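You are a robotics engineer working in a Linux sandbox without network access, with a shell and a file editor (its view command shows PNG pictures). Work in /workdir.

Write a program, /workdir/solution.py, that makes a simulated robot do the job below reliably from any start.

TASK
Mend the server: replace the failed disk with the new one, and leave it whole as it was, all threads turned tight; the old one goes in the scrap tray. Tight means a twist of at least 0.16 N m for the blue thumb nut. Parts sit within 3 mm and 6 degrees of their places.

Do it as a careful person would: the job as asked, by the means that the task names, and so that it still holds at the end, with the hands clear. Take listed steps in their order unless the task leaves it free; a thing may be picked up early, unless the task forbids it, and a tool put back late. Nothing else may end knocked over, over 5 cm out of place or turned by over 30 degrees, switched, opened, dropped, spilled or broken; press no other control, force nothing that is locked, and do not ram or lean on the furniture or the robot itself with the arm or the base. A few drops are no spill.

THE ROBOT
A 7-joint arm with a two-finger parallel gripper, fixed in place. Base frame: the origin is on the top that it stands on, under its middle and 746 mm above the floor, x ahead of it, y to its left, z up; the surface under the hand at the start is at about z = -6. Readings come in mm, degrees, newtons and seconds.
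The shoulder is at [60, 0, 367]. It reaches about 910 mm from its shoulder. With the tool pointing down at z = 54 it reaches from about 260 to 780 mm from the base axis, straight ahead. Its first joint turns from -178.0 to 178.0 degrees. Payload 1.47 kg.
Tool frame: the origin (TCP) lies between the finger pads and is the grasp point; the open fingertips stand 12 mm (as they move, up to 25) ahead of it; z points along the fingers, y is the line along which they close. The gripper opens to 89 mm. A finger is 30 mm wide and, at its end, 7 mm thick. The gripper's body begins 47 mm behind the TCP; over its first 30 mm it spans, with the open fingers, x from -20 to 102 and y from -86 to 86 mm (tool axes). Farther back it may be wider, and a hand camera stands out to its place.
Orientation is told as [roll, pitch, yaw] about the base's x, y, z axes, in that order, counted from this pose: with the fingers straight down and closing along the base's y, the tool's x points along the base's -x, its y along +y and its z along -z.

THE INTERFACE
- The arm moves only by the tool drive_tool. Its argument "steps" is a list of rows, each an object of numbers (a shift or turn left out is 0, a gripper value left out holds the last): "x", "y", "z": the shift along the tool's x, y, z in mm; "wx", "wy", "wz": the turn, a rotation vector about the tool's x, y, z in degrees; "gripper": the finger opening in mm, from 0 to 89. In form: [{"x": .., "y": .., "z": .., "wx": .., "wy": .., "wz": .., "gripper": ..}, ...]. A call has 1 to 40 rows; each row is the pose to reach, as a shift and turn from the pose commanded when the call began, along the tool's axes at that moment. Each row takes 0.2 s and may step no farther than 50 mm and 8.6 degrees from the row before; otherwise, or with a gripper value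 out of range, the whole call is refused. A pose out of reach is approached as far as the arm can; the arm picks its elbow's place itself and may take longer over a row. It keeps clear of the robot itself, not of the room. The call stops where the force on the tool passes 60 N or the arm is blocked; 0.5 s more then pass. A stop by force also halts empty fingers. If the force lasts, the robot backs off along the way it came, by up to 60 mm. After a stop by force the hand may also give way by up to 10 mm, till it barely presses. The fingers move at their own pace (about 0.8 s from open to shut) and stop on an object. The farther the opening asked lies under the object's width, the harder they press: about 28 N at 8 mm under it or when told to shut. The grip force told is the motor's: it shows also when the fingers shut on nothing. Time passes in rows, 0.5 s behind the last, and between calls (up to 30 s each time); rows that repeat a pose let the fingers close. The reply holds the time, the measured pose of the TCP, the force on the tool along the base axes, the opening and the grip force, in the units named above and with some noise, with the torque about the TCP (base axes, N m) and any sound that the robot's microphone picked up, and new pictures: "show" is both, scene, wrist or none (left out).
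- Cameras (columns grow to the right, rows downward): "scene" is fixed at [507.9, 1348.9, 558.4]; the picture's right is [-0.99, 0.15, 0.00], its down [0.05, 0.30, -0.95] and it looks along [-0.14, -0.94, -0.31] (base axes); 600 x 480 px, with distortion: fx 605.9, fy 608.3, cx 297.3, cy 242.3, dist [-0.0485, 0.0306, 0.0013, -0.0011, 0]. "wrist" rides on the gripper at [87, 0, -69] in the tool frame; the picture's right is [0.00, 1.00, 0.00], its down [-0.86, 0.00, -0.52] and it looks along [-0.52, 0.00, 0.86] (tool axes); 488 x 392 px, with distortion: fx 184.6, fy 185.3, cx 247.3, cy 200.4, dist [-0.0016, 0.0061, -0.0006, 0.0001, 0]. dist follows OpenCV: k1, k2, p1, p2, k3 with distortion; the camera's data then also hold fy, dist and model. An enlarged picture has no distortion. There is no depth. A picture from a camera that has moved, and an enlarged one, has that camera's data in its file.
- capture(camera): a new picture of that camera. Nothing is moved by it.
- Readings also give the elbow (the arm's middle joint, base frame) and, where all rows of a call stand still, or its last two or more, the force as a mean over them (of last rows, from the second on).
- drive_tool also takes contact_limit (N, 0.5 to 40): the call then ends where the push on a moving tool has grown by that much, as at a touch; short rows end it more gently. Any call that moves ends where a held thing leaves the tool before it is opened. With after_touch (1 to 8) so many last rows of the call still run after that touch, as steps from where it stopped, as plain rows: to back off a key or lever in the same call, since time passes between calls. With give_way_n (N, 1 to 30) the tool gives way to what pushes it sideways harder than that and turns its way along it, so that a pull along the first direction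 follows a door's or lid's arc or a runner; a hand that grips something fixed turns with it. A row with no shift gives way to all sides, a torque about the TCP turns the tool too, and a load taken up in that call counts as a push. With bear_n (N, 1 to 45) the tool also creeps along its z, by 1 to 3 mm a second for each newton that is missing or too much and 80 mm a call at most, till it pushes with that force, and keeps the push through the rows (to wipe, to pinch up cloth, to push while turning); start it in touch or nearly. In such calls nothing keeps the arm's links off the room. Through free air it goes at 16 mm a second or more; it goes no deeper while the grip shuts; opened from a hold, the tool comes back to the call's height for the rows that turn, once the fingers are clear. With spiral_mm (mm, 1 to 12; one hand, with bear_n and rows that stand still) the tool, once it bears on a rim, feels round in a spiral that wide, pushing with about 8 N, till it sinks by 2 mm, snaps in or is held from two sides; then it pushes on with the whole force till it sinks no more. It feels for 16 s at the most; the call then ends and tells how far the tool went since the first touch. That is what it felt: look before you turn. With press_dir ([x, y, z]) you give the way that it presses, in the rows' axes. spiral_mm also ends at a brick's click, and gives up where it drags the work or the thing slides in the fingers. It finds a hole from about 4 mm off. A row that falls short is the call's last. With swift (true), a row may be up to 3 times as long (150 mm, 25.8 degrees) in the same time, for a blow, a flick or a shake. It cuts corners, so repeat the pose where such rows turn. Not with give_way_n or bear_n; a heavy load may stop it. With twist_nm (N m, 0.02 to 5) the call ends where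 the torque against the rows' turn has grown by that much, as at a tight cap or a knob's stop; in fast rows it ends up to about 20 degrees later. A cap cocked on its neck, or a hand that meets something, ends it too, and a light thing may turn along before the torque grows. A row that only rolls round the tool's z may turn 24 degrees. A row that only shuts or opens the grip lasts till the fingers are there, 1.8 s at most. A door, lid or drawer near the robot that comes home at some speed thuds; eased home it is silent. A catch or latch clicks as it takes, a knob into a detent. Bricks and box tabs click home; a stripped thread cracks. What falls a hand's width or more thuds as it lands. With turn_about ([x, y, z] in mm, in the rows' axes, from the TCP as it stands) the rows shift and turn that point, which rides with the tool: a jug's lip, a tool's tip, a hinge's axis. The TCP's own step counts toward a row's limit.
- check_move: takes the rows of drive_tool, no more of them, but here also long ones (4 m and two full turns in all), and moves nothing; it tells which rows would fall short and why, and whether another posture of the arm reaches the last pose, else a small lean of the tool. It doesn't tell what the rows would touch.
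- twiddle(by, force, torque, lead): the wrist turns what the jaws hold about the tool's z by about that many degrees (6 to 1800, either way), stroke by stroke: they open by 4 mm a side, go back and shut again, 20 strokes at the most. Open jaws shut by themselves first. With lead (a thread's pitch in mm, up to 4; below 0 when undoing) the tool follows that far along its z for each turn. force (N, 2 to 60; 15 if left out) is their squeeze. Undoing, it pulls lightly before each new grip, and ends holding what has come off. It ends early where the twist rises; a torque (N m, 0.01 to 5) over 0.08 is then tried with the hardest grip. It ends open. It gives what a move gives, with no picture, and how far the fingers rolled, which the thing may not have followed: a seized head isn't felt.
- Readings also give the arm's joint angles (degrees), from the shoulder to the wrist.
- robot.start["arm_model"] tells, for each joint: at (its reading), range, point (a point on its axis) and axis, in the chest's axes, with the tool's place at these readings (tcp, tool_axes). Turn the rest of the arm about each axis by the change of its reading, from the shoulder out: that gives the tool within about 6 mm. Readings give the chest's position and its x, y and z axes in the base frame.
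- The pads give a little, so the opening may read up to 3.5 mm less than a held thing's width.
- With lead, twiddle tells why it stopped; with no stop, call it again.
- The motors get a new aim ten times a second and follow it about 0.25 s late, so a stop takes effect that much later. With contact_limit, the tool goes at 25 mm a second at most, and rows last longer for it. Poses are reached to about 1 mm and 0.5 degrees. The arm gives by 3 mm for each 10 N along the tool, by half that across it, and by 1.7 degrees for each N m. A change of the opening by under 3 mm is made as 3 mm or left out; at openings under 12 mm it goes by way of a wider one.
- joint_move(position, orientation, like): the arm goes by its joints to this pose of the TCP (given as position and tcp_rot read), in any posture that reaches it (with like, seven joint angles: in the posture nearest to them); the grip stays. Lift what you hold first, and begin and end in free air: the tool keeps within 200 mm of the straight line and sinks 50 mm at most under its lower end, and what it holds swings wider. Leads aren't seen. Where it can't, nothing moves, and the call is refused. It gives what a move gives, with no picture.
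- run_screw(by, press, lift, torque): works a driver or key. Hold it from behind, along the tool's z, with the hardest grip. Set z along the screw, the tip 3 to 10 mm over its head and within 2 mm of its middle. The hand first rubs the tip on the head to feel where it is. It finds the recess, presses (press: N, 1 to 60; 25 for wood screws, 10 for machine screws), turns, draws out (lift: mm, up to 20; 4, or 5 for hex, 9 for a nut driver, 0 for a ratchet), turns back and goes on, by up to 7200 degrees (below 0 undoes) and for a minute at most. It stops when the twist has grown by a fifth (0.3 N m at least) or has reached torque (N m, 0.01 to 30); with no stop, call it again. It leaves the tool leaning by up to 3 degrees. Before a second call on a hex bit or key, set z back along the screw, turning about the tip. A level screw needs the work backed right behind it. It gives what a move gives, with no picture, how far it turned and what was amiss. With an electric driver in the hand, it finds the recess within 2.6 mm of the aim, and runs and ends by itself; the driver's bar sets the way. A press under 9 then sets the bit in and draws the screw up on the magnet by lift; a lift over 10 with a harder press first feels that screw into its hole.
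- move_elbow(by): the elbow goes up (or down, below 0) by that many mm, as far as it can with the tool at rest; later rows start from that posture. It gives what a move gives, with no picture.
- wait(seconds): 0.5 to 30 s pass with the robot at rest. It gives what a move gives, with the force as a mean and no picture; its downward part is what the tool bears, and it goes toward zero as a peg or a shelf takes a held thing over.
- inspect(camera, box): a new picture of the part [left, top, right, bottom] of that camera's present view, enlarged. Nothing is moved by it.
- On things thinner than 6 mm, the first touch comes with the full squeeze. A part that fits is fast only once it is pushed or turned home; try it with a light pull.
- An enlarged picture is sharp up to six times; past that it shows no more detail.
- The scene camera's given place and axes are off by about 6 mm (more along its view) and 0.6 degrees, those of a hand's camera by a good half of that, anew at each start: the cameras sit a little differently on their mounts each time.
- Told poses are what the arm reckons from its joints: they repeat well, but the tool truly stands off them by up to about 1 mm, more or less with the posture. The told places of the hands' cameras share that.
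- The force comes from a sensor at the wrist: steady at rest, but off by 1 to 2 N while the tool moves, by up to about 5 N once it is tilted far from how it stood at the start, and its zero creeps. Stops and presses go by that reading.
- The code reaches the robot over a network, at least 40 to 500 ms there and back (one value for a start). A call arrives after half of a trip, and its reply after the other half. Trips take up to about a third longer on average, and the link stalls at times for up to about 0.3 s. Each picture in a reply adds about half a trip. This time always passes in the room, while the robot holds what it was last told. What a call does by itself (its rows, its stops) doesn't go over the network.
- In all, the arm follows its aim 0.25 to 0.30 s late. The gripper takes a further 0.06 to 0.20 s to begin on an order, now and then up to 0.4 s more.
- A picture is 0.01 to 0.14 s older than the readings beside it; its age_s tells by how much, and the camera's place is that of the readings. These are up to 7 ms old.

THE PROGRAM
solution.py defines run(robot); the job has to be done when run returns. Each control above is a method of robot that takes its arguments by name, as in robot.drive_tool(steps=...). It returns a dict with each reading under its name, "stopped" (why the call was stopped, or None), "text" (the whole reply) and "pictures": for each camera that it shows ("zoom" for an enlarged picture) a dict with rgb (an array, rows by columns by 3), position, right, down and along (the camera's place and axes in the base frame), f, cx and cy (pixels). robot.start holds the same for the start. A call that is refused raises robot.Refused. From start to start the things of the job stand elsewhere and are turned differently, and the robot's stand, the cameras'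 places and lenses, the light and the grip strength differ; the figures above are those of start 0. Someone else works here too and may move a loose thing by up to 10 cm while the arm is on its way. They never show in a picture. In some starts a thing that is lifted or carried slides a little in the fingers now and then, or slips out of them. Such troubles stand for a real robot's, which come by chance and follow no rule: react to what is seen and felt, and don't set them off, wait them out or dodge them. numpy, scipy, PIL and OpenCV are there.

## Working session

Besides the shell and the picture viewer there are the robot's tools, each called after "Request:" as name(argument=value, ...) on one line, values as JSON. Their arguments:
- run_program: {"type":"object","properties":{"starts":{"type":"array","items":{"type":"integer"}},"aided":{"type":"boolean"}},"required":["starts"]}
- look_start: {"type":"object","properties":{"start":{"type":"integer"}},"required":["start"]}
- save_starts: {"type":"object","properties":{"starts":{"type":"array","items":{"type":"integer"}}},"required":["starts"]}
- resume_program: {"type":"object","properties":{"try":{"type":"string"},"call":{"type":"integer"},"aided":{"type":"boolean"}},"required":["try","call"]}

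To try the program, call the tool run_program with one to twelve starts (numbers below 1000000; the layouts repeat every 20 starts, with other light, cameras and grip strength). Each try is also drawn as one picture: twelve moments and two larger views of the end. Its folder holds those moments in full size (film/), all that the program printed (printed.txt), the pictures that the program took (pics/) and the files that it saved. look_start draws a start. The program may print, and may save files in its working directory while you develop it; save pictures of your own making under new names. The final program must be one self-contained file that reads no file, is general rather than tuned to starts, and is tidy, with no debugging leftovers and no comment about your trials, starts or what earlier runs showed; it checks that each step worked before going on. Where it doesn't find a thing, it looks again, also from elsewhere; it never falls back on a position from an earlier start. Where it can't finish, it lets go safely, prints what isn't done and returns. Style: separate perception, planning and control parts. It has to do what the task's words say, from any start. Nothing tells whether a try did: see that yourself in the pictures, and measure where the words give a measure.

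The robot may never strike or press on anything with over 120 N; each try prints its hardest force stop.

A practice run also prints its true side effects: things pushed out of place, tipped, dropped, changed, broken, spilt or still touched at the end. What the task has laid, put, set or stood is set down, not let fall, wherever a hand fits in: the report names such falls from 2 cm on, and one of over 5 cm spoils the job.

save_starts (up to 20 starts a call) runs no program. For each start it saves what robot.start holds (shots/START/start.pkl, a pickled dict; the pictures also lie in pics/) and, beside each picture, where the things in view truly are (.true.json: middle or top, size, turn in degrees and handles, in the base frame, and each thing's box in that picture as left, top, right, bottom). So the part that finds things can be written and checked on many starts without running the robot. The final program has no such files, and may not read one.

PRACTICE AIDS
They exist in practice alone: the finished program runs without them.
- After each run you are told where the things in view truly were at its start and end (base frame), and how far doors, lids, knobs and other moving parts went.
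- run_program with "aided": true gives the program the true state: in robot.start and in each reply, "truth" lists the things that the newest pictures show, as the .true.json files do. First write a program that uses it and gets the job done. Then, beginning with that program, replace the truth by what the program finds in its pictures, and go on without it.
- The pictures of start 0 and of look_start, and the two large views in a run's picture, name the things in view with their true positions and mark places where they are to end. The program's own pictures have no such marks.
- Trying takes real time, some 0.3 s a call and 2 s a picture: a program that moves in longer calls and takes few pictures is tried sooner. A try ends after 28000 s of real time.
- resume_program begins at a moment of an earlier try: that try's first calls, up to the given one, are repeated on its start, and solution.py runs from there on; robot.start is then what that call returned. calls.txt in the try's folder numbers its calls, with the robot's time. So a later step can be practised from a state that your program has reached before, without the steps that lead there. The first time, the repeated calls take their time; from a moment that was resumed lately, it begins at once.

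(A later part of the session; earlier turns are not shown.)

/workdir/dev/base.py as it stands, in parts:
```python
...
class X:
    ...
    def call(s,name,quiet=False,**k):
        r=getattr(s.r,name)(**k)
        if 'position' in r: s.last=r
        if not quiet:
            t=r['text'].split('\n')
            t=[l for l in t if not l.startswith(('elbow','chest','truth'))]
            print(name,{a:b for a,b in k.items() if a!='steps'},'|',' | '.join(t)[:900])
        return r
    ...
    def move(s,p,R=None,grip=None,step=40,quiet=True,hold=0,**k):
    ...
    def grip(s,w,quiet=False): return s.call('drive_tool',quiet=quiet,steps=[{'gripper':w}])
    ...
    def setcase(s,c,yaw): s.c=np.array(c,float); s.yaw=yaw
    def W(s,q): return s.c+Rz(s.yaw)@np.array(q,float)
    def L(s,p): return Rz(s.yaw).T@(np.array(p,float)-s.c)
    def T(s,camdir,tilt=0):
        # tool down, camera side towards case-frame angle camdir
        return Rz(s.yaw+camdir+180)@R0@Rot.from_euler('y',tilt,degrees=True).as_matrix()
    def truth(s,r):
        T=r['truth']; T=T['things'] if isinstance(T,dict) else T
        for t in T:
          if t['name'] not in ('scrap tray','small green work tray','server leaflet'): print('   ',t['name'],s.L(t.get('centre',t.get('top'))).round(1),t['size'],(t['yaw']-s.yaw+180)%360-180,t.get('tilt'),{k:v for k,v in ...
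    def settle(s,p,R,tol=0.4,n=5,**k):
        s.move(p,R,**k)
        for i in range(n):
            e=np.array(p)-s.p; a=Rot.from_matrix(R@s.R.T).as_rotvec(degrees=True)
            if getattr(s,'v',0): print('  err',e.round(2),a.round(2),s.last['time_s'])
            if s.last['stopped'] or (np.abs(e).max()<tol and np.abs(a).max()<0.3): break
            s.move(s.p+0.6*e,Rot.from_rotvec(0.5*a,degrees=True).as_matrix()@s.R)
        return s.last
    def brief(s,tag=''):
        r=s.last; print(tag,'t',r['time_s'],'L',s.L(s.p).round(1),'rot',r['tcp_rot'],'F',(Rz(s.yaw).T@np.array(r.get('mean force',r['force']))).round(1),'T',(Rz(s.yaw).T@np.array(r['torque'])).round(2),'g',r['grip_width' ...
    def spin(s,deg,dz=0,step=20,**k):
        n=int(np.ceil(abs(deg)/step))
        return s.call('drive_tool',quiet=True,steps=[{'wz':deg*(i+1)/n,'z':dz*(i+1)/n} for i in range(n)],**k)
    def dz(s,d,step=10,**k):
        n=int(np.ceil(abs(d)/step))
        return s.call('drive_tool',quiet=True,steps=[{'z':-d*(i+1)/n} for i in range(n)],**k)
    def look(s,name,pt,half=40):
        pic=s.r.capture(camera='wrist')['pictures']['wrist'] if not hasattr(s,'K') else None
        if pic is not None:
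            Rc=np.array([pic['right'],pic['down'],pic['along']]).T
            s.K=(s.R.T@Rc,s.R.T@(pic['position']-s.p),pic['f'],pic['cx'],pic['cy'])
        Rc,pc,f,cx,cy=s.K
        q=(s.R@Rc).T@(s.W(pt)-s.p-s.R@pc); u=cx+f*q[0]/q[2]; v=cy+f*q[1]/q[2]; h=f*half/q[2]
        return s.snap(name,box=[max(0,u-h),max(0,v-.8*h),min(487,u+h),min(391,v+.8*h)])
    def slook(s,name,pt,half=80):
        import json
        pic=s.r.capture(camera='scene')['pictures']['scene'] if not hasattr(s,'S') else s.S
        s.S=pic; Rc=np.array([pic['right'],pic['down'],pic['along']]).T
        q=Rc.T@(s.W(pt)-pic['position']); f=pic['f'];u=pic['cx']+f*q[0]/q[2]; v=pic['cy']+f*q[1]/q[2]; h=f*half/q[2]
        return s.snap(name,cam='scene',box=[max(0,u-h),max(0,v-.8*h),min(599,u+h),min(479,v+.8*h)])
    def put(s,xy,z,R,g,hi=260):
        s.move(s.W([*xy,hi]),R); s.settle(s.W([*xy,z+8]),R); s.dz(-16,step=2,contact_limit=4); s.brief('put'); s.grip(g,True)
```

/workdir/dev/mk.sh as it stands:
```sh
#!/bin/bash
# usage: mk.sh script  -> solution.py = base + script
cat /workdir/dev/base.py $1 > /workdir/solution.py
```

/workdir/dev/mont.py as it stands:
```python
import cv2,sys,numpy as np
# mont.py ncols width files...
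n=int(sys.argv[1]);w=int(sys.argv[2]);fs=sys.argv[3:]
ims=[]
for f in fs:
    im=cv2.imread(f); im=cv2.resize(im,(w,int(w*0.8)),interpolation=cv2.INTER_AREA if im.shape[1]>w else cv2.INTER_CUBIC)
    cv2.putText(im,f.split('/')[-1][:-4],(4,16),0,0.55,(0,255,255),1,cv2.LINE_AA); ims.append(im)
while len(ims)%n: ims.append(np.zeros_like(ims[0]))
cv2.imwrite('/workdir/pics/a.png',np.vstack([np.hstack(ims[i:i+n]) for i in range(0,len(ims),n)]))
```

View /workdir/pics/a.png

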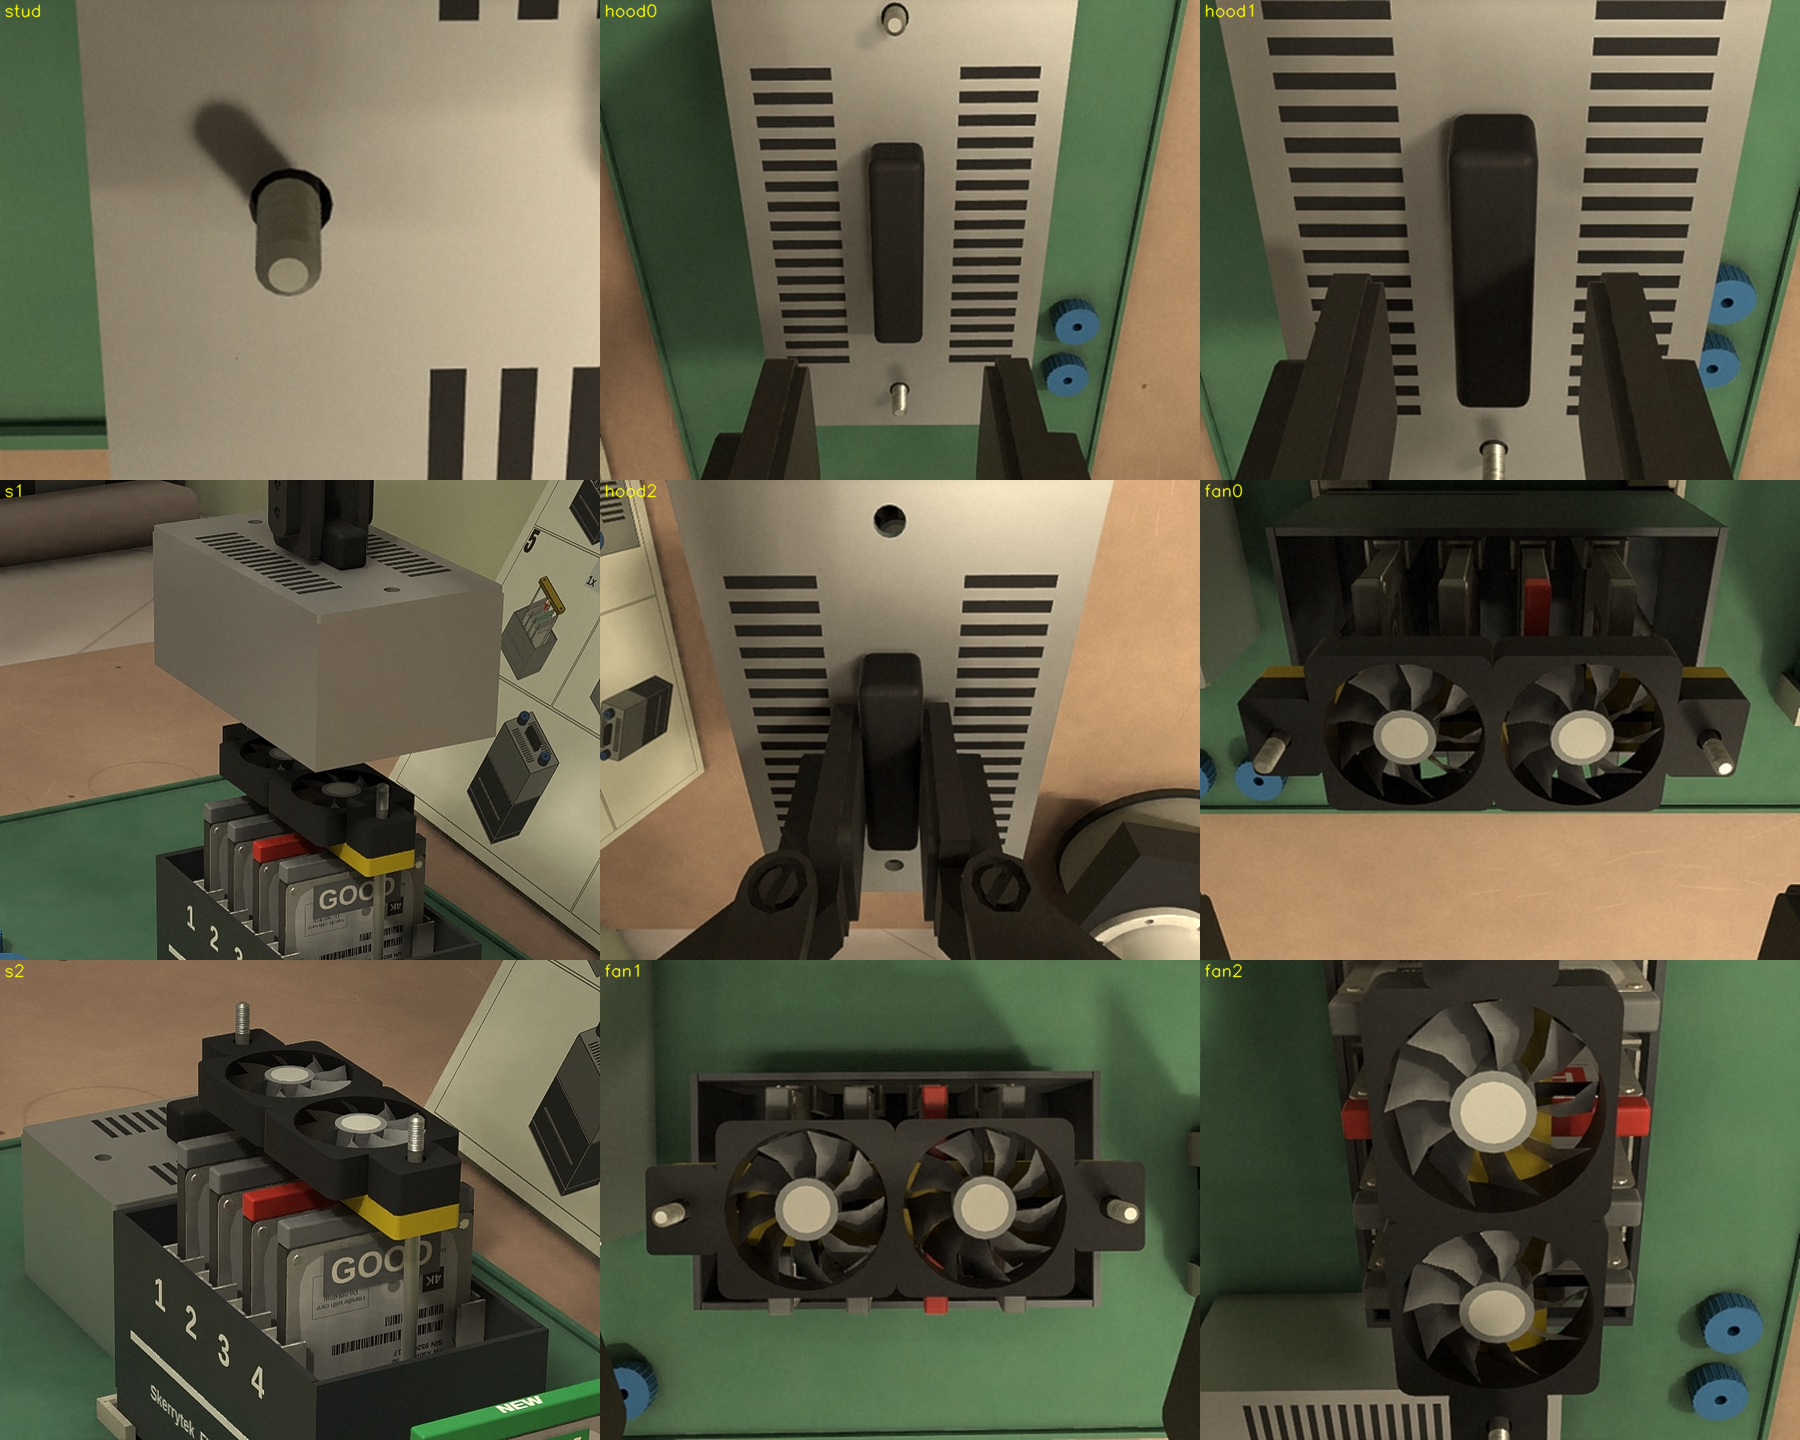

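```bash
cd /workdir
tail -1 runs/008_start1/calls.txt
cat > dev/e6.py <<'E'
def run(robot):
    x=X(robot); x.setcase([399.8,-338.8,-2],-77)
    x.settle(x.W([0,0,190]),x.T(0),grip=60); x.dz(-32,contact_limit=8); x.grip(40,True); x.brief('fan')
    x.look('f0',[0,0,146],70)
    x.dz(40,step=4,contact_limit=10); x.brief('lift'); x.call('wait',seconds=1,quiet=True);x.brief()
    x.look('f1',[0,0,186],70); x.slook('s1',[0,0,160],100)
    x.dz(40)
    x.put([0,-190],20,x.T(0),60,hi=240); x.dz(60); x.look('f2',[0,-190,8],90)
    x.move(x.W([0,-190,220]));x.move(x.W([0,0,220]),x.T(0),grip=36);x.look('b0',[0,0,132],70)
    x.settle(x.W([0,0,180]),x.T(0)); x.dz(-31,contact_limit=8); x.grip(10,True); x.brief('bar')
    x.dz(45,step=4,contact_limit=10); x.brief('lift'); x.call('wait',seconds=1,quiet=True);x.brief()
    x.look('b1',[0,0,177],70)
    x.dz(40)
    x.put([0,-105],27,x.T(0),36,hi=240) if 0 else x.put([0,-260],21,x.T(0),36,hi=240)
    x.dz(60); x.look('b2',[0,-260,4],90)
    x.move(x.W([0,-260,220]));x.move(x.W([12,0,200]),x.T(0),grip=80);x.truth(x.look('d0',[0,0,122],70))
    x.settle(x.W([12,0,150]),x.T(0)); x.dz(-30,contact_limit=8); x.brief('down');x.grip(50,True); x.brief('disk')
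    x.look('d1',[12,0,122],60); x.slook('s2',[0,0,130],90)
    for i in range(10):
        x.dz(1.5); x.brief('pull')
    x.dz(100,contact_limit=10); x.brief('out'); x.dz(40); x.call('wait',seconds=1,quiet=True);x.brief()
    x.slook('s3',[0,0,170],130)
    x.truth(x.look('d2',[12,0,122],60))
    x.move(x.W([12,60,300]),x.T(90));x.look('d3',[12,0,90],60)
    x.move(x.W([-70,0,300]),x.T(0));x.look('d4',[12,0,90],60)
E
dev/mk.sh dev/e6.py
```

```text
260 354.2 s inspect
```

Request:
resume_program(try="runs/008_start1", call=260, aided=true)

```text
start 1: the program ran to its end; ended at 443 s after 80 calls; force stops 0; side effects: nas failed is still touched; picture: runs/009_start1/film.png
truly, at the start (base frame, mm): silver hood middle [400.0, -339.0, 122.0], turned -77.0 degrees; new disk middle [415.0, -489.0, 52.0], turned -77.0 degrees; blue thumb nut middle [386.0, -282.0, 153.0], turned -77.0 degrees; blue thumb nut middle [413.0, -395.0, 153.0], turned -77.0 degrees; scrap tray top [449.0, -589.0, 2.0], turned -77.0 degrees; server leaflet middle [668.0, -217.0, 124.0], turned -81.0 degrees; server case middle [400.0, -339.0, 78.0], turned -77.0 degrees; small green work tray middle [409.0, -337.0, 9.0], turned -77.0 degrees
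truly, at the end (base frame, mm): yellow clamp bar middle [147.0, -398.0, -3.0], turned -77.0 degrees; twin fan deck middle [215.0, -382.0, -1.0], turned -77.0 degrees; silver hood middle [414.0, -171.0, 38.0], turned 13.0 degrees; good disk middle [392.0, -304.0, 66.0], turned -77.0 degrees; good disk middle [397.0, -327.0, 66.0], turned -77.0 degrees; new disk middle [415.0, -489.0, 52.0], turned -77.0 degrees; good disk middle [408.0, -374.0, 66.0], turned -77.0 degrees; blue thumb nut middle [272.0, -235.0, 5.0], turned 106.0 degrees; blue thumb nut middle [264.0, -196.0, 5.0], turned -148.0 degrees; failed disk middle [384.0, -271.0, 241.0], turned -77.0 degrees; scrap tray top [449.0, -589.0, 2.0], turned -77.0 degrees; server case middle [400.0, -339.0, 78.0], turned -77.0 degrees; small green work tray middle [410.0, -336.0, 9.0], turned -77.0 degrees; server leaflet middle [668.0, -217.0, 124.0], turned -81.0 degrees; scrap tray middle [449.0, -589.0, 13.0], turned -77.0 degrees
 421.4 L [ 11.4  -0.4 119.8] rot [-0.1, 0.0, 103.0] F [ 1.6  1.5 -4.9] T [-0.03 -0.1   0.02] g 70.0 28.0 j7 48.1  []
pull t 422.2 L [ 11.3  -0.3 122.9] rot [-0.1, 0.0, 103.0] F [-0.2  0.3 -0.8] T [-0.04 -0.04  0.  ] g 70.0 28.1 j7 47.9  [('heard', 'pop')]
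pull t 423.0 L [ 11.3  -0.5 124.4] rot [-0.1, 0.0, 103.0] F [-0.2  0.  -1.2] T [-0.01 -0.03  0.  ] g 70.0 27.6 j7 47.7  []
pull t 423.9 L [ 11.3  -0.3 125.8] rot [-0.1, 0.0, 103.0] F [-0.4  0.2 -1.1] T [-0.03 -0.05  0.  ] g 70.0 27.7 j7 47.6  []
pull t 424.7 L [ 11.4   0.  127.7] rot [-0.1, 0.0, 103.0] F [-0.3  0.1 -1. ] T [-0.01 -0.05 -0.01] g 70.0 27.5 j7 47.4  []
pull t 425.5 L [ 11.7  -0.  129.1] rot [-0.1, 0.0, 103.0] F [-0.3  0.2 -0.9] T [-0.03 -0.03  0.  ] g 70.0 28.2 j7 47.3  []
pull t 426.3 L [ 11.5  -0.3 130.5] rot [-0.1, 0.0, 103.0] F [-0.3  0.4 -1.1] T [-0.06 -0.05  0.  ] g 70.0 27.9 j7 47.1  []
pull t 427.1 L [ 11.8  -0.2 132. ] rot [-0.1, 0.0, 103.0] F [-0.1  0.2 -1. ] T [-0.05 -0.03  0.  ] g 70.0 27.8 j7 47.0  []
pull t 428.0 L [ 11.7  -0.1 133. ] rot [-0.1, 0.0, 103.0] F [-0.3  0.2 -1. ] T [-0.04 -0.05  0.  ] g 70.0 27.6 j7 46.9  []
pull t 428.8 L [ 11.5  -0.3 135.3] rot [-0.1, 0.0, 103.0] F [-0.4  0.2 -1. ] T [-0.04 -0.05  0.  ] g 70.0 28.2 j7 46.7  []
out t 433.4 L [ 12.   -0.  235.2] rot [-0.1, 0.0, 103.0] F [-0.5  0.2 -1. ] T [-0.04 -0.06  0.  ] g 70.0 28.5 j7 38.3  []
 t 436.4 L [ 11.9  -0.1 275.2] rot [-0.1, 0.0, 103.0] F [-0.3  0.2 -1. ] T [-0.03 -0.02 -0.01] g 70.0 27.6 j7 35.8  []
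    yellow clamp bar [   0.8 -259.6   -1. ] [134.0, 24.0, 10.0] 0.0 0 {'foot_top_z': [-8.0, 2.0]}
    twin fan deck [   0.5 -189.8    1. ] [134.0, 48.0, 14.0] 0.0 0 {'foot_top_z': [-8.0, 6.0]}
    silver hood [-160.3   51.6   40. ] [148.0, 86.0, 81.0] 90.0 0 {'foot_top_z': [-2.0, 78.0]}
    good disk [-35.7   0.2  68. ] [7.0, 70.0, 108.0] 0.0 0 {'foot_top_z': [12.0, 120.0]}
    good disk [-12.1  -0.1  68. ] [7.0, 70.0, 108.0] 0.0 0 {'foot_top_z': [12.0, 120.0]}
    new disk [149.8 -19.   54. ] [7.0, 70.0, 108.0] 0.0 0 {'foot_top_z': [-2.0, 106.0]}
    good disk [36.1  0.1 68. ] [7.0, 70.0, 108.0] 0.0 0 {'foot_top_z': [12.0, 120.0]}
    blue thumb nut [-129.9 -101.2    7. ] [25.0, 25.0, 14.0] -177.0 0 {'foot_top_z': [-2.0, 12.0]}
    blue thumb nut [-169.7 -100.2    7. ] [25.0, 25.0, 14.0] -71.0 0 {'foot_top_z': [-2.0, 12.0]}
    failed disk [ 12.6   0.4 223. ] [7.0, 70.0, 108.0] 0.0 0 {'foot_top_z': [167.0, 275.0]}
    server case [ 0.2  0.1 80. ] [148.0, 86.0, 160.0] 0.0 0 {'foot_top_z': [-2.0, 158.0]}
```

```bash
cd /workdir; cd runs/009_start1; grep -v '^    ' printed.txt | cut -c1-150;  python3 ../../dev/mont.py 4 488 f0.png f1.png s1.png f2.png b0.png b1.png d0.png d1.png s2.png s3.png d3.png d4.png
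```

```text
fan t 363.0 L [ -0.3  -0.3 158.1] rot [0.3, -0.4, 103.0] F [-0.3  0.   0.4] T [-0.02 -0.05 -0.01] g 48.0 27.7 j7 45.6  []
lift t 365.8 L [  0.1  -0.  198.3] rot [0.2, -0.3, 103.0] F [-0.5  0.2 -0.7] T [-0.04 -0.06  0.  ] g 48.0 27.7 j7 41.9  []
 t 367.4 L [  0.1  -0.  198. ] rot [0.2, -0.3, 103.0] F [-0.4  0.1 -0.8] T [-0.01 -0.05  0.  ] g 48.0 27.7 j7 41.9  []
put t 378.4 L [  -0.1 -190.2   20.4] rot [-0.1, -0.1, 103.4] F [-0.   0.3  0.4] T [-0.04  0.05 -0.01] g 48.0 27.9 j7 29.7 stopped in row 6: the force 
bar t 392.9 L [ -0.3  -0.2 149.2] rot [-0.5, -0.1, 103.2] F [-0.3  0.2  0.2] T [-0.04 -0.07 -0.01] g 24.0 27.5 j7 45.0  []
lift t 395.9 L [ -0.1  -0.4 193.9] rot [-0.5, -0.2, 103.2] F [-0.3 -0.  -0.7] T [ 0.01 -0.05  0.  ] g 24.0 27.9 j7 41.6  []
 t 397.5 L [ -0.1  -0.6 193.7] rot [-0.5, -0.2, 103.2] F [-0.3  0.1 -0.8] T [-0.02 -0.05  0.  ] g 24.0 28.0 j7 41.6  []
put t 406.6 L [   0.2 -259.9   20.9] rot [0.0, 0.0, 102.9] F [-0.2  0.   0.4] T [-0.   -0.06  0.  ] g 24.0 28.2 j7 17.2 stopped in row 7: the force on
down t 419.2 L [ 11.4  -0.3 119.6] rot [-0.1, 0.0, 103.0] F [-0.4  0.5  0.1] T [-0.08 -0.06  0.  ] g 79.5 0.2 j7 48.1  []
disk t 420.4 L [ 11.5  -0.4 119.8] rot [-0.1, 0.0, 103.0] F [-0.4  0.2  0.4] T [-0.06 -0.06  0.01] g 70.0 28.3 j7 48.1  []
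pull t 421.4 L [ 11.4  -0.4 119.8] rot [-0.1, 0.0, 103.0] F [ 1.6  1.5 -4.9] T [-0.03 -0.1   0.02] g 70.0 28.0 j7 48.1  []
pull t 422.2 L [ 11.3  -0.3 122.9] rot [-0.1, 0.0, 103.0] F [-0.2  0.3 -0.8] T [-0.04 -0.04  0.  ] g 70.0 28.1 j7 47.9  [('heard', 'pop')]
pull t 423.0 L [ 11.3  -0.5 124.4] rot [-0.1, 0.0, 103.0] F [-0.2  0.  -1.2] T [-0.01 -0.03  0.  ] g 70.0 27.6 j7 47.7  []
pull t 423.9 L [ 11.3  -0.3 125.8] rot [-0.1, 0.0, 103.0] F [-0.4  0.2 -1.1] T [-0.03 -0.05  0.  ] g 70.0 27.7 j7 47.6  []
pull t 424.7 L [ 11.4   0.  127.7] rot [-0.1, 0.0, 103.0] F [-0.3  0.1 -1. ] T [-0.01 -0.05 -0.01] g 70.0 27.5 j7 47.4  []
pull t 425.5 L [ 11.7  -0.  129.1] rot [-0.1, 0.0, 103.0] F [-0.3  0.2 -0.9] T [-0.03 -0.03  0.  ] g 70.0 28.2 j7 47.3  []
pull t 426.3 L [ 11.5  -0.3 130.5] rot [-0.1, 0.0, 103.0] F [-0.3  0.4 -1.1] T [-0.06 -0.05  0.  ] g 70.0 27.9 j7 47.1  []
pull t 427.1 L [ 11.8  -0.2 132. ] rot [-0.1, 0.0, 103.0] F [-0.1  0.2 -1. ] T [-0.05 -0.03  0.  ] g 70.0 27.8 j7 47.0  []
pull t 428.0 L [ 11.7  -0.1 133. ] rot [-0.1, 0.0, 103.0] F [-0.3  0.2 -1. ] T [-0.04 -0.05  0.  ] g 70.0 27.6 j7 46.9  []
pull t 428.8 L [ 11.5  -0.3 135.3] rot [-0.1, 0.0, 103.0] F [-0.4  0.2 -1. ] T [-0.04 -0.05  0.  ] g 70.0 28.2 j7 46.7  []
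out t 433.4 L [ 12.   -0.  235.2] rot [-0.1, 0.0, 103.0] F [-0.5  0.2 -1. ] T [-0.04 -0.06  0.  ] g 70.0 28.5 j7 38.3  []
 t 436.4 L [ 11.9  -0.1 275.2] rot [-0.1, 0.0, 103.0] F [-0.3  0.2 -1. ] T [-0.03 -0.02 -0.01] g 70.0 27.6 j7 35.8  []
```

View /workdir/pics/a.png

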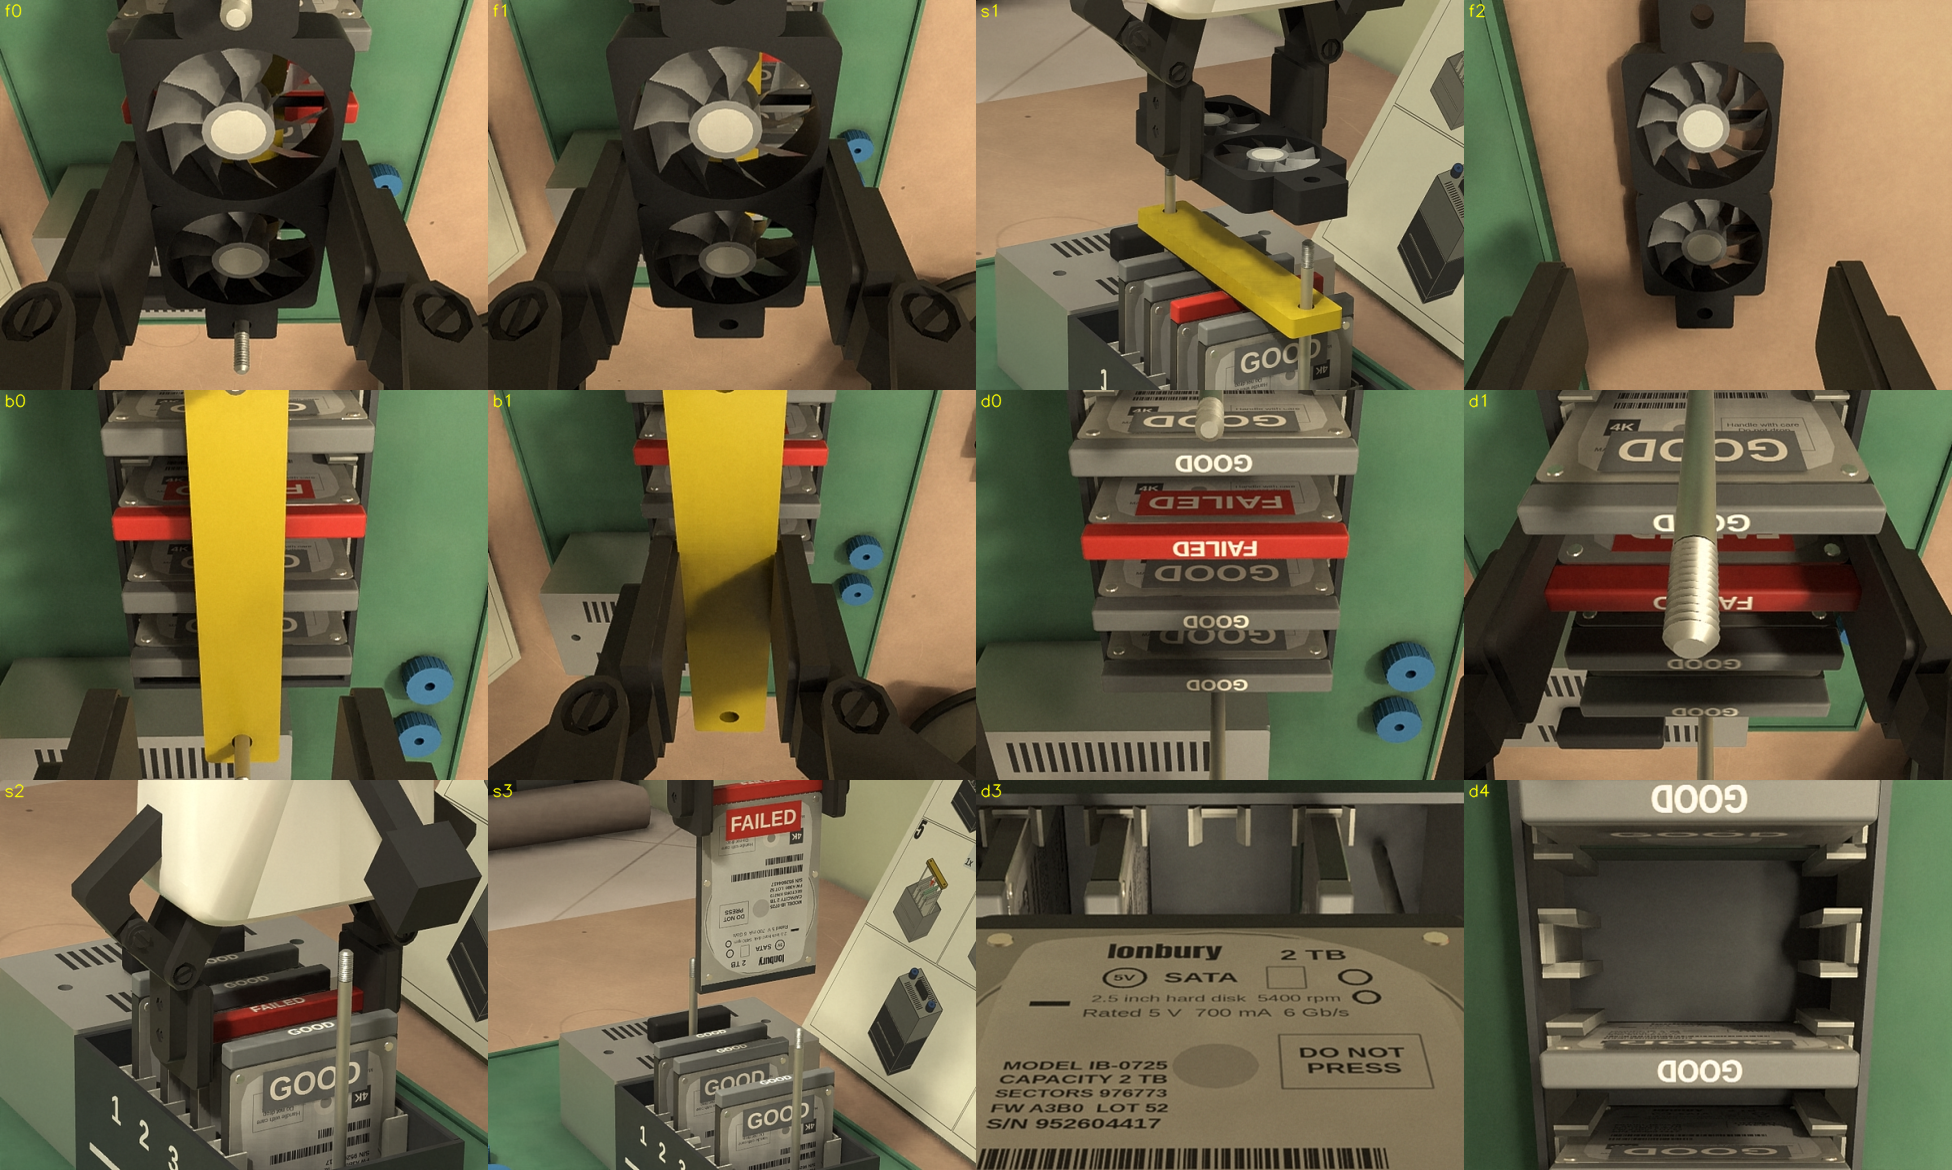

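```bash
cd /workdir
tail -1 runs/009_start1/calls.txt
cat > dev/e7.py <<'E'
def run(robot):
    x=X(robot); x.setcase([399.8,-338.8,-2],-77)
    x.move(x.W([250,-20,300]),x.T(90,0))
    B=np.array([254.6,45.5,7.5])
    def pose(a,t):
        piv=B+97.5*np.array([0,-np.sin(np.radians(a)),np.cos(np.radians(a))])
        R=x.T(90,t); return x.W(piv)-8.5*R[:,2],R
    p,R=pose(30,30); x.move(p+[0,0,60],R); x.brief('over'); x.settle(p+[0,0,10],R)
    x.move(p-[0,0,8],R,step=2,contact_limit=3); x.brief('touch')
    for a in (35,40,50,60,66,72,76,80):
        p,R=pose(a,30); x.move(p,R,step=3,contact_limit=15); x.brief(f'a{a}')
        if a in (50,72,80):
            r=x.slook(f's{a}',[255,-10,50],90); print([ (t['name'],x.L(t.get('centre',t.get('top'))).round(),t.get('tilt')) for t in r['truth'] if t['name'] in('failed disk','scrap tray')])
    x.look('w',[255,0,20],80)
    x.grip(74); x.brief('open'); x.slook('s9',[255,-10,50],90)
    x.move(x.p+[0,0,100],contact_limit=10); x.brief('up')
    x.move(x.W([150,-19,200]),x.T(0),grip=82); x.look('n0',[150,-19,100],60)
    x.settle(x.W([149.8,-19,135]),x.T(0)); x.dz(-29,contact_limit=8); x.grip(50,True); x.brief('new')
    x.dz(40,contact_limit=10); x.brief('lift'); x.dz(140)
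    x.move(x.W([12,0,286]),x.T(0)); x.settle(x.W([12,0,235]),x.T(0)); x.look('n1',[12,0,130],60)
    x.dz(-108,step=5,contact_limit=6); x.brief('in')
    for i in range(14):
        x.dz(-1); x.brief('push')
    x.grip(80,True); x.dz(60); x.truth(x.look('n2',[12,0,122],60))
E
dev/mk.sh dev/e7.py
```

```text
340 442.8 s inspect
```

Request:
resume_program(try="runs/009_start1", call=340, aided=true)

```text
start 1: the program ran to its end; ended at 511 s after 55 calls; force stops 0; side effects: none; picture: runs/010_start1/film.png
truly, at the start (base frame, mm): silver hood middle [400.0, -339.0, 122.0], turned -77.0 degrees; new disk middle [415.0, -489.0, 52.0], turned -77.0 degrees; blue thumb nut middle [386.0, -282.0, 153.0], turned -77.0 degrees; blue thumb nut middle [413.0, -395.0, 153.0], turned -77.0 degrees; scrap tray top [449.0, -589.0, 2.0], turned -77.0 degrees; server leaflet middle [668.0, -217.0, 124.0], turned -81.0 degrees; server case middle [400.0, -339.0, 78.0], turned -77.0 degrees; small green work tray middle [409.0, -337.0, 9.0], turned -77.0 degrees
truly, at the end (base frame, mm): yellow clamp bar middle [147.0, -398.0, -3.0], turned -77.0 degrees; twin fan deck middle [215.0, -382.0, -1.0], turned -77.0 degrees; silver hood middle [414.0, -171.0, 38.0], turned 13.0 degrees; good disk middle [392.0, -304.0, 66.0], turned -77.0 degrees; good disk middle [397.0, -327.0, 66.0], turned -77.0 degrees; new disk middle [403.0, -351.0, 66.0], turned -77.0 degrees; good disk middle [408.0, -374.0, 66.0], turned -77.0 degrees; blue thumb nut middle [272.0, -235.0, 5.0], turned 106.0 degrees; blue thumb nut middle [264.0, -196.0, 5.0], turned -148.0 degrees; failed disk middle [445.0, -589.0, 5.0], turned 14.0 degrees; scrap tray top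 [432.0, -592.0, 2.0], turned -78.0 degrees; server case middle [400.0, -339.0, 78.0], turned -77.0 degrees; small green work tray middle [410.0, -337.0, 9.0], turned -77.0 degrees; scrap tray middle [432.0, -592.0, 13.0], turned -78.0 degrees; server leaflet middle [668.0, -217.0, 124.0], turned -81.0 degrees
push t 497.6 L [ 12.2   0.1 123.9] rot [0.0, 0.1, 102.9] F [-1.8 -1.4  0. ] T [-0.22 -0.06 -0.13] g 70.0 27.6 j7 44.7  []
push t 498.4 L [ 12.2  -0.1 123.7] rot [-0.1, 0.1, 103.0] F [-1.4 -0.7 -0.5] T [-0.16 -0.07 -0.06] g 70.0 27.8 j7 44.7  []
push t 499.2 L [ 12.2  -0.2 122.4] rot [-0.2, 0.2, 103.0] F [-0.8 -0.4 -0.4] T [-0.13 -0.05 -0.04] g 70.0 28.2 j7 44.7  []
push t 500.0 L [ 12.4   0.2 121.1] rot [0.0, 0.1, 102.9] F [-2.  -1.3 -0.1] T [-0.21 -0.08 -0.08] g 70.0 27.9 j7 45.0  []
push t 500.8 L [ 12.2   0.1 121. ] rot [-0.1, 0.2, 102.9] F [-1.3 -0.7 -0.5] T [-0.16 -0.06 -0.06] g 70.0 28.4 j7 44.9  []
push t 501.6 L [ 12.3   0.2 120.8] rot [0.0, 0.2, 102.9] F [-2.4 -1.   2.6] T [-0.22 -0.04 -0.09] g 70.0 27.7 j7 45.0  []
push t 502.4 L [ 12.3   0.1 120.8] rot [-0.1, 0.2, 102.9] F [-2.5 -1.2  4.7] T [-0.2  -0.01 -0.1 ] g 70.0 28.3 j7 45.0  []
push t 503.3 L [ 12.3   0.1 120.7] rot [-0.1, 0.2, 102.8] F [-3.5 -1.7  6.9] T [-0.2   0.02 -0.13] g 70.0 27.8 j7 45.0  []
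push t 504.1 L [ 12.4   0.2 120.7] rot [0.0, 0.1, 102.8] F [-4.5 -2.2  9.1] T [-0.21  0.06 -0.16] g 70.0 27.2 j7 45.1  []
push t 504.9 L [ 12.5   0.3 120.6] rot [0.0, 0.1, 102.8] F [-5.5 -2.9 11.6] T [-0.25  0.08 -0.13] g 70.0 27.9 j7 45.1  []
push t 505.7 L [ 12.5   0.3 120.6] rot [0.0, 0.1, 102.8] F [-6.4 -3.6 13.7] T [-0.28  0.13 -0.15] g 70.0 28.0 j7 45.1  []
push t 506.5 L [ 12.   -0.3 119.4] rot [0.0, 0.1, 102.8] F [-7.1 -4.3 14.8] T [-0.35  0.13 -0.08] g 70.0 28.1 j7 45.1  [('heard', 'snap')]
    yellow clamp bar [   0.8 -259.6   -1. ] [134.0, 24.0, 10.0] 0.0 0 {'foot_top_z': [-8.0, 2.0]}
    twin fan deck [   0.5 -189.8    1. ] [134.0, 48.0, 14.0] 0.0 0 {'foot_top_z': [-8.0, 6.0]}
    silver hood [-160.3   51.6   40. ] [148.0, 86.0, 81.0] 90.0 0 {'foot_top_z': [-2.0, 78.0]}
    good disk [-35.7   0.2  68. ] [7.0, 70.0, 108.0] 0.0 0 {'foot_top_z': [12.0, 120.0]}
    good disk [-12.1  -0.1  68. ] [7.0, 70.0, 108.0] 0.0 0 {'foot_top_z': [12.0, 120.0]}
    new disk [12.6  0.4 68. ] [7.0, 70.0, 108.0] 0.0 0 {'foot_top_z': [12.0, 120.0]}
    good disk [36.1  0.1 68. ] [7.0, 70.0, 108.0] 0.0 0 {'foot_top_z': [12.0, 120.0]}
    blue thumb nut [-129.9 -101.2    7. ] [25.0, 25.0, 14.0] -177.0 0 {'foot_top_z': [-2.0, 12.0]}
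    blue thumb nut [-169.7 -100.2    7. ] [25.0, 25.0, 14.0] -71.0 0 {'foot_top_z': [-2.0, 12.0]}
    failed disk [254.  -12.2   7. ] [7.0, 70.0, 108.0] 91.0 90 {'foot_top_z': [2.0, 9.0]}
    server case [ 0.2  0.1 80. ] [148.0, 86.0, 160.0] 0.0 0 {'foot_top_z': [-2.0, 158.0]}
```

```bash
cd /workdir; cd runs/010_start1; grep -v '^    ' printed.txt | cut -c1-160 | head -24;  python3 ../../dev/mont.py 4 488 s50.png s72.png s80.png w.png s9.png n0.png n1.png n2.png
```

```text
over t 446.6 L [254.8  -7.9 158.9] rot [0.5, 30.0, -166.6] F [-0.3 -0.8 -0.5] T [ 0.03 -0.04 -0.02] g 70.0 27.8 j7 -69.7  []
STOP stopped in row 8: the force on the tool changed by as much as was asked; the commanded pose now lies on the row's line, as far along as the tool got [449.9
touch t 450.7 L [255.4  -7.6  98.2] rot [-0.2, 30.3, -166.8] F [-0.1 -0.5  1.2] T [ 0.1  -0.03 -0.02] g 70.0 27.8 j7 -72.4 stopped in row 8: the force on the to
a35 t 451.9 L [254.3 -14.   97.1] rot [0.0, 30.1, -166.8] F [0.2 0.1 3.4] T [ 0.28  0.04 -0.07] g 70.0 28.1 j7 -72.6  []
a40 t 453.4 L [254.8 -23.2  90.2] rot [0.1, 29.8, -167.2] F [-0.6 -1.6  5. ] T [0.2  0.09 0.06] g 70.0 27.9 j7 -73.0  []
a50 t 455.2 L [254.7 -33.2  76.3] rot [0.1, 30.2, -166.9] F [ 0.4 -1.   3.5] T [ 0.27  0.03 -0.07] g 70.0 27.9 j7 -74.8  []
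[('failed disk', array([255.,   6.,  40.]), 51), ('scrap tray', array([255.,  -8.,   4.]), None), ('scrap tray', array([255.,  -8.,  15.]), 0)]
a60 t 457.2 L [254.  -42.9  62.5] rot [0.0, 30.2, -167.0] F [ 0.2 -0.1  2.8] T [ 0.29  0.05 -0.06] g 70.0 27.6 j7 -76.1  []
a66 t 458.6 L [254.2 -47.4  55.2] rot [-0.1, 29.6, -166.9] F [-0.4 -0.3  3.2] T [ 0.25 -0.01  0.04] g 70.0 28.6 j7 -76.4  []
a72 t 460.0 L [255.1 -51.6  45. ] rot [-0.1, 30.0, -167.3] F [-0.6 -0.5  3. ] T [0.3  0.02 0.05] g 70.0 27.6 j7 -77.2  []
[('failed disk', array([256.,  -5.,  23.]), 73), ('scrap tray', array([255.,  -8.,   4.]), None), ('scrap tray', array([255.,  -8.,  15.]), 0)]
a76 t 461.4 L [254.8 -53.4  38.7] rot [0.0, 29.9, -167.1] F [ 0.5 -0.5  3. ] T [ 0.31  0.06 -0.09] g 70.0 27.6 j7 -77.7  []
a80 t 462.6 L [254.  -55.3  31.6] rot [0.0, 30.4, -167.1] F [ 0.1 -0.3  3.2] T [ 0.32 -0.02 -0.05] g 70.0 27.9 j7 -78.6  []
[('failed disk', array([255.,  -8.,  15.]), 82), ('scrap tray', array([255.,  -8.,   4.]), None), ('scrap tray', array([255.,  -8.,  15.]), 0)]
drive_tool {} | time_s: 464.7 | position: [403.5, -599.3, 28.5] | tcp_rot: [0.1, 29.7, -167.0] | force: [-0.8, -0.2, -0.8] | mean force: [-0.73, -0.03, 0.27] | 
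open t 464.7 L [254.7 -55.   30.5] rot [0.1, 29.7, -167.0] F [-0.1 -0.7  0.3] T [ 0.06  0.01 -0.03] g 72.5 0.1 j7 -78.1  []
up t 470.3 L [254.6 -55.  130.6] rot [0.2, 29.7, -166.9] F [-0.2 -0.7  0.5] T [ 0.04 -0.03 -0.02] g 73.5 0.1 j7 -74.0  []
new t 480.8 L [149.3 -19.1 105.5] rot [0.0, -0.2, 103.1] F [-0.2  0.   0.4] T [ 0.   -0.04  0.  ] g 70.0 27.5 j7 35.3  []
lift t 483.0 L [149.5 -19.1 145.9] rot [0.1, -0.2, 103.1] F [-0.5  0.2 -1. ] T [-0.03 -0.07  0.  ] g 70.0 27.7 j7 34.0  []
in t 495.1 L [ 12.1   0.2 126.9] rot [0.0, 0.1, 102.9] F [-1.5 -1.3 -0.2] T [-0.18 -0.04 -0.08] g 70.0 28.1 j7 44.6  []
push t 495.9 L [ 12.   -0.  126.7] rot [-0.1, 0.1, 103.0] F [-1.3 -0.7 -0.5] T [-0.14 -0.07 -0.06] g 70.0 28.0 j7 44.5  []
push t 496.7 L [ 11.8  -0.2 125.4] rot [-0.2, 0.2, 103.0] F [-0.8 -0.5 -0.6] T [-0.1  -0.03 -0.02] g 70.0 28.6 j7 44.5  []
push t 497.6 L [ 12.2   0.1 123.9] rot [0.0, 0.1, 102.9] F [-1.8 -1.4  0. ] T [-0.22 -0.06 -0.13] g 70.0 27.6 j7 44.7  []
push t 498.4 L [ 12.2  -0.1 123.7] rot [-0.1, 0.1, 103.0] F [-1.4 -0.7 -0.5] T [-0.16 -0.07 -0.06] g 70.0 27.8 j7 44.7  []
```

View /workdir/pics/a.png

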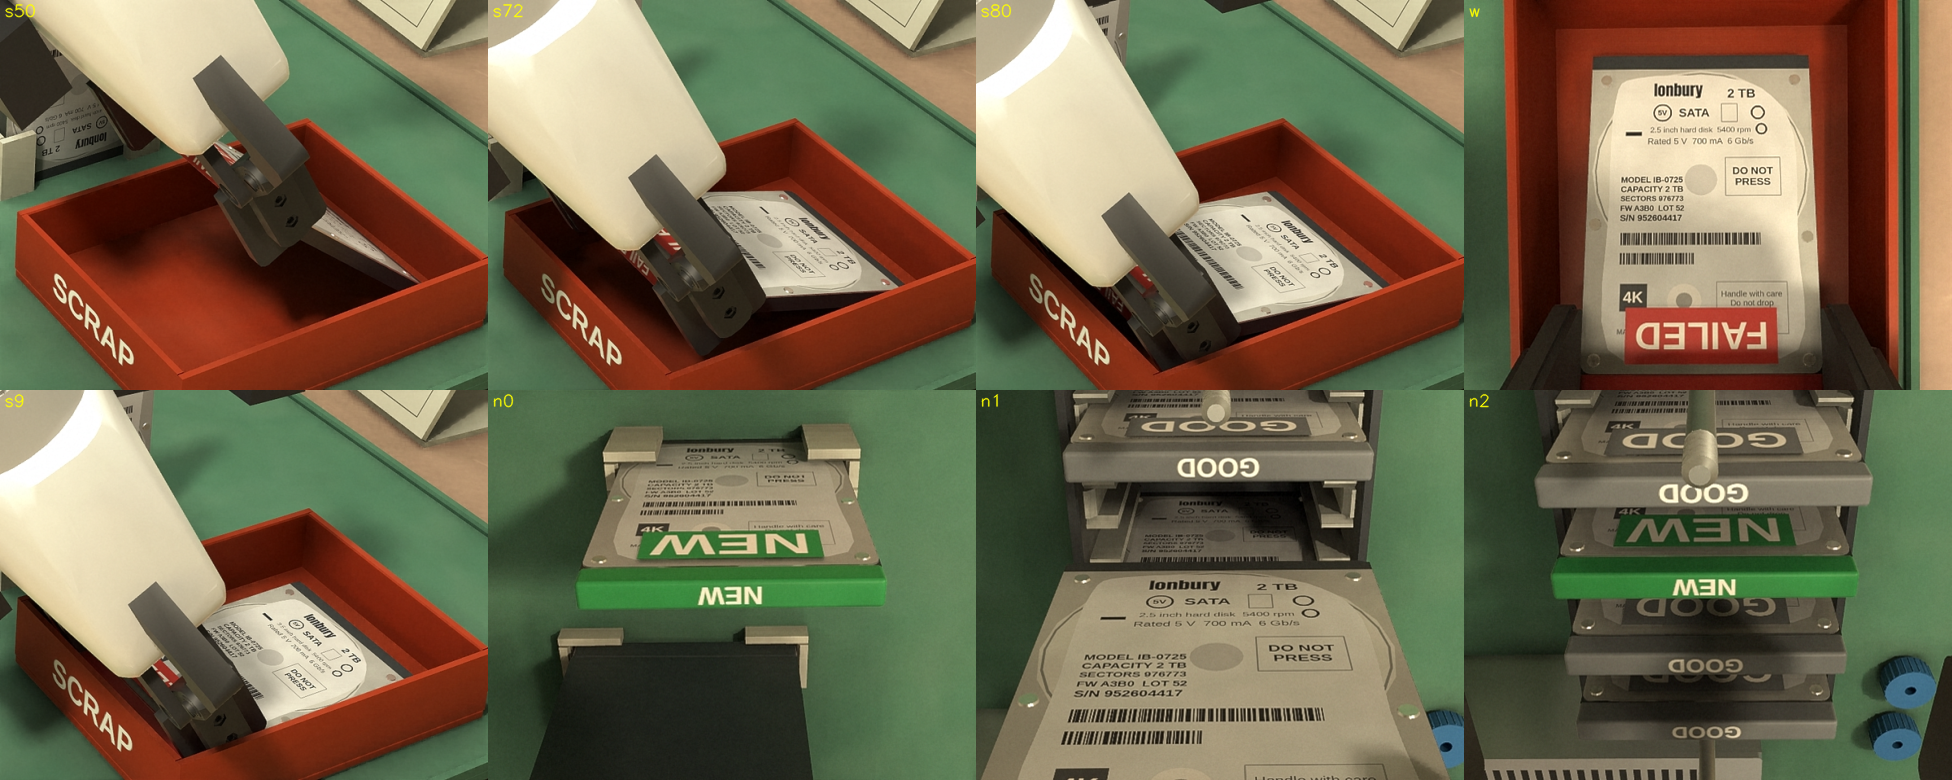

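```bash
cd /workdir
tail -1 runs/010_start1/calls.txt
cat > dev/e8.py <<'E'
def carry(x,xy,z,Rg,g,gc,zt,z0,tag,off=(0,0)):
    x.move(x.W([*xy,250]),Rg,grip=g); x.settle(x.W([*xy,z+25]),Rg); x.dz(-25,contact_limit=8); x.grip(gc,True); x.brief(tag)
    x.dz(280-z,step=30); x.move(x.W([0,0,280]),x.T(0)); x.settle(x.W([*off,z0]),x.T(0))
    x.dz(zt-z0-4,step=2,contact_limit=6); x.brief(tag+' down')
    x.grip(g,True); x.dz(70); x.truth(x.look(tag,[0,0,140],90)) if tag=='hood' else 0
def run(robot):
    x=X(robot); x.setcase([399.8,-338.8,-2],-77)
    x.dz(60)
    carry(x,[0.8,-259.6],21,x.T(0),36,10,149,192,'bar')
    carry(x,[0.5,-189.8],20,x.T(0),60,40,158,190,'fan',(1.0,0))
    carry(x,[-160.3,51.6],92,x.T(90),30,0,176,258,'hood')
    for xy,sx,off in (([-129.9,-101.2],-58,0),([-169.7,-100.2],58,1.0)):
        R=x.T(120)
        x.move(x.W([*xy,250]),R,grip=40); x.settle(x.W([*xy,55]),R); x.dz(-24,contact_limit=8); x.grip(10,True); x.brief('nut')
        x.dz(220,step=30); x.move(x.W([sx,0,250]),R);x.settle(x.W([sx+off,0,197]),R)
        x.dz(-20,step=1,contact_limit=4); x.brief('on')
        for i in range(12):
            x.spin(240,0.67,step=12,twist_nm=0.2); x.brief('spin')
            if x.last['stopped']: break
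            x.grip(32,True); x.spin(-240,step=24); x.settle(x.W([sx,0,max(181.5,x.L(x.p)[2])]),R,n=1); x.grip(10,True)
        print(x.last['text'][-300:])
        x.call('wait',seconds=1,quiet=True); x.brief()
        x.grip(32,True); x.dz(60)
    x.truth(x.look('end',[0,0,150],90))
E
dev/mk.sh dev/e8.py
```

```text
395 510.4 s inspect
```

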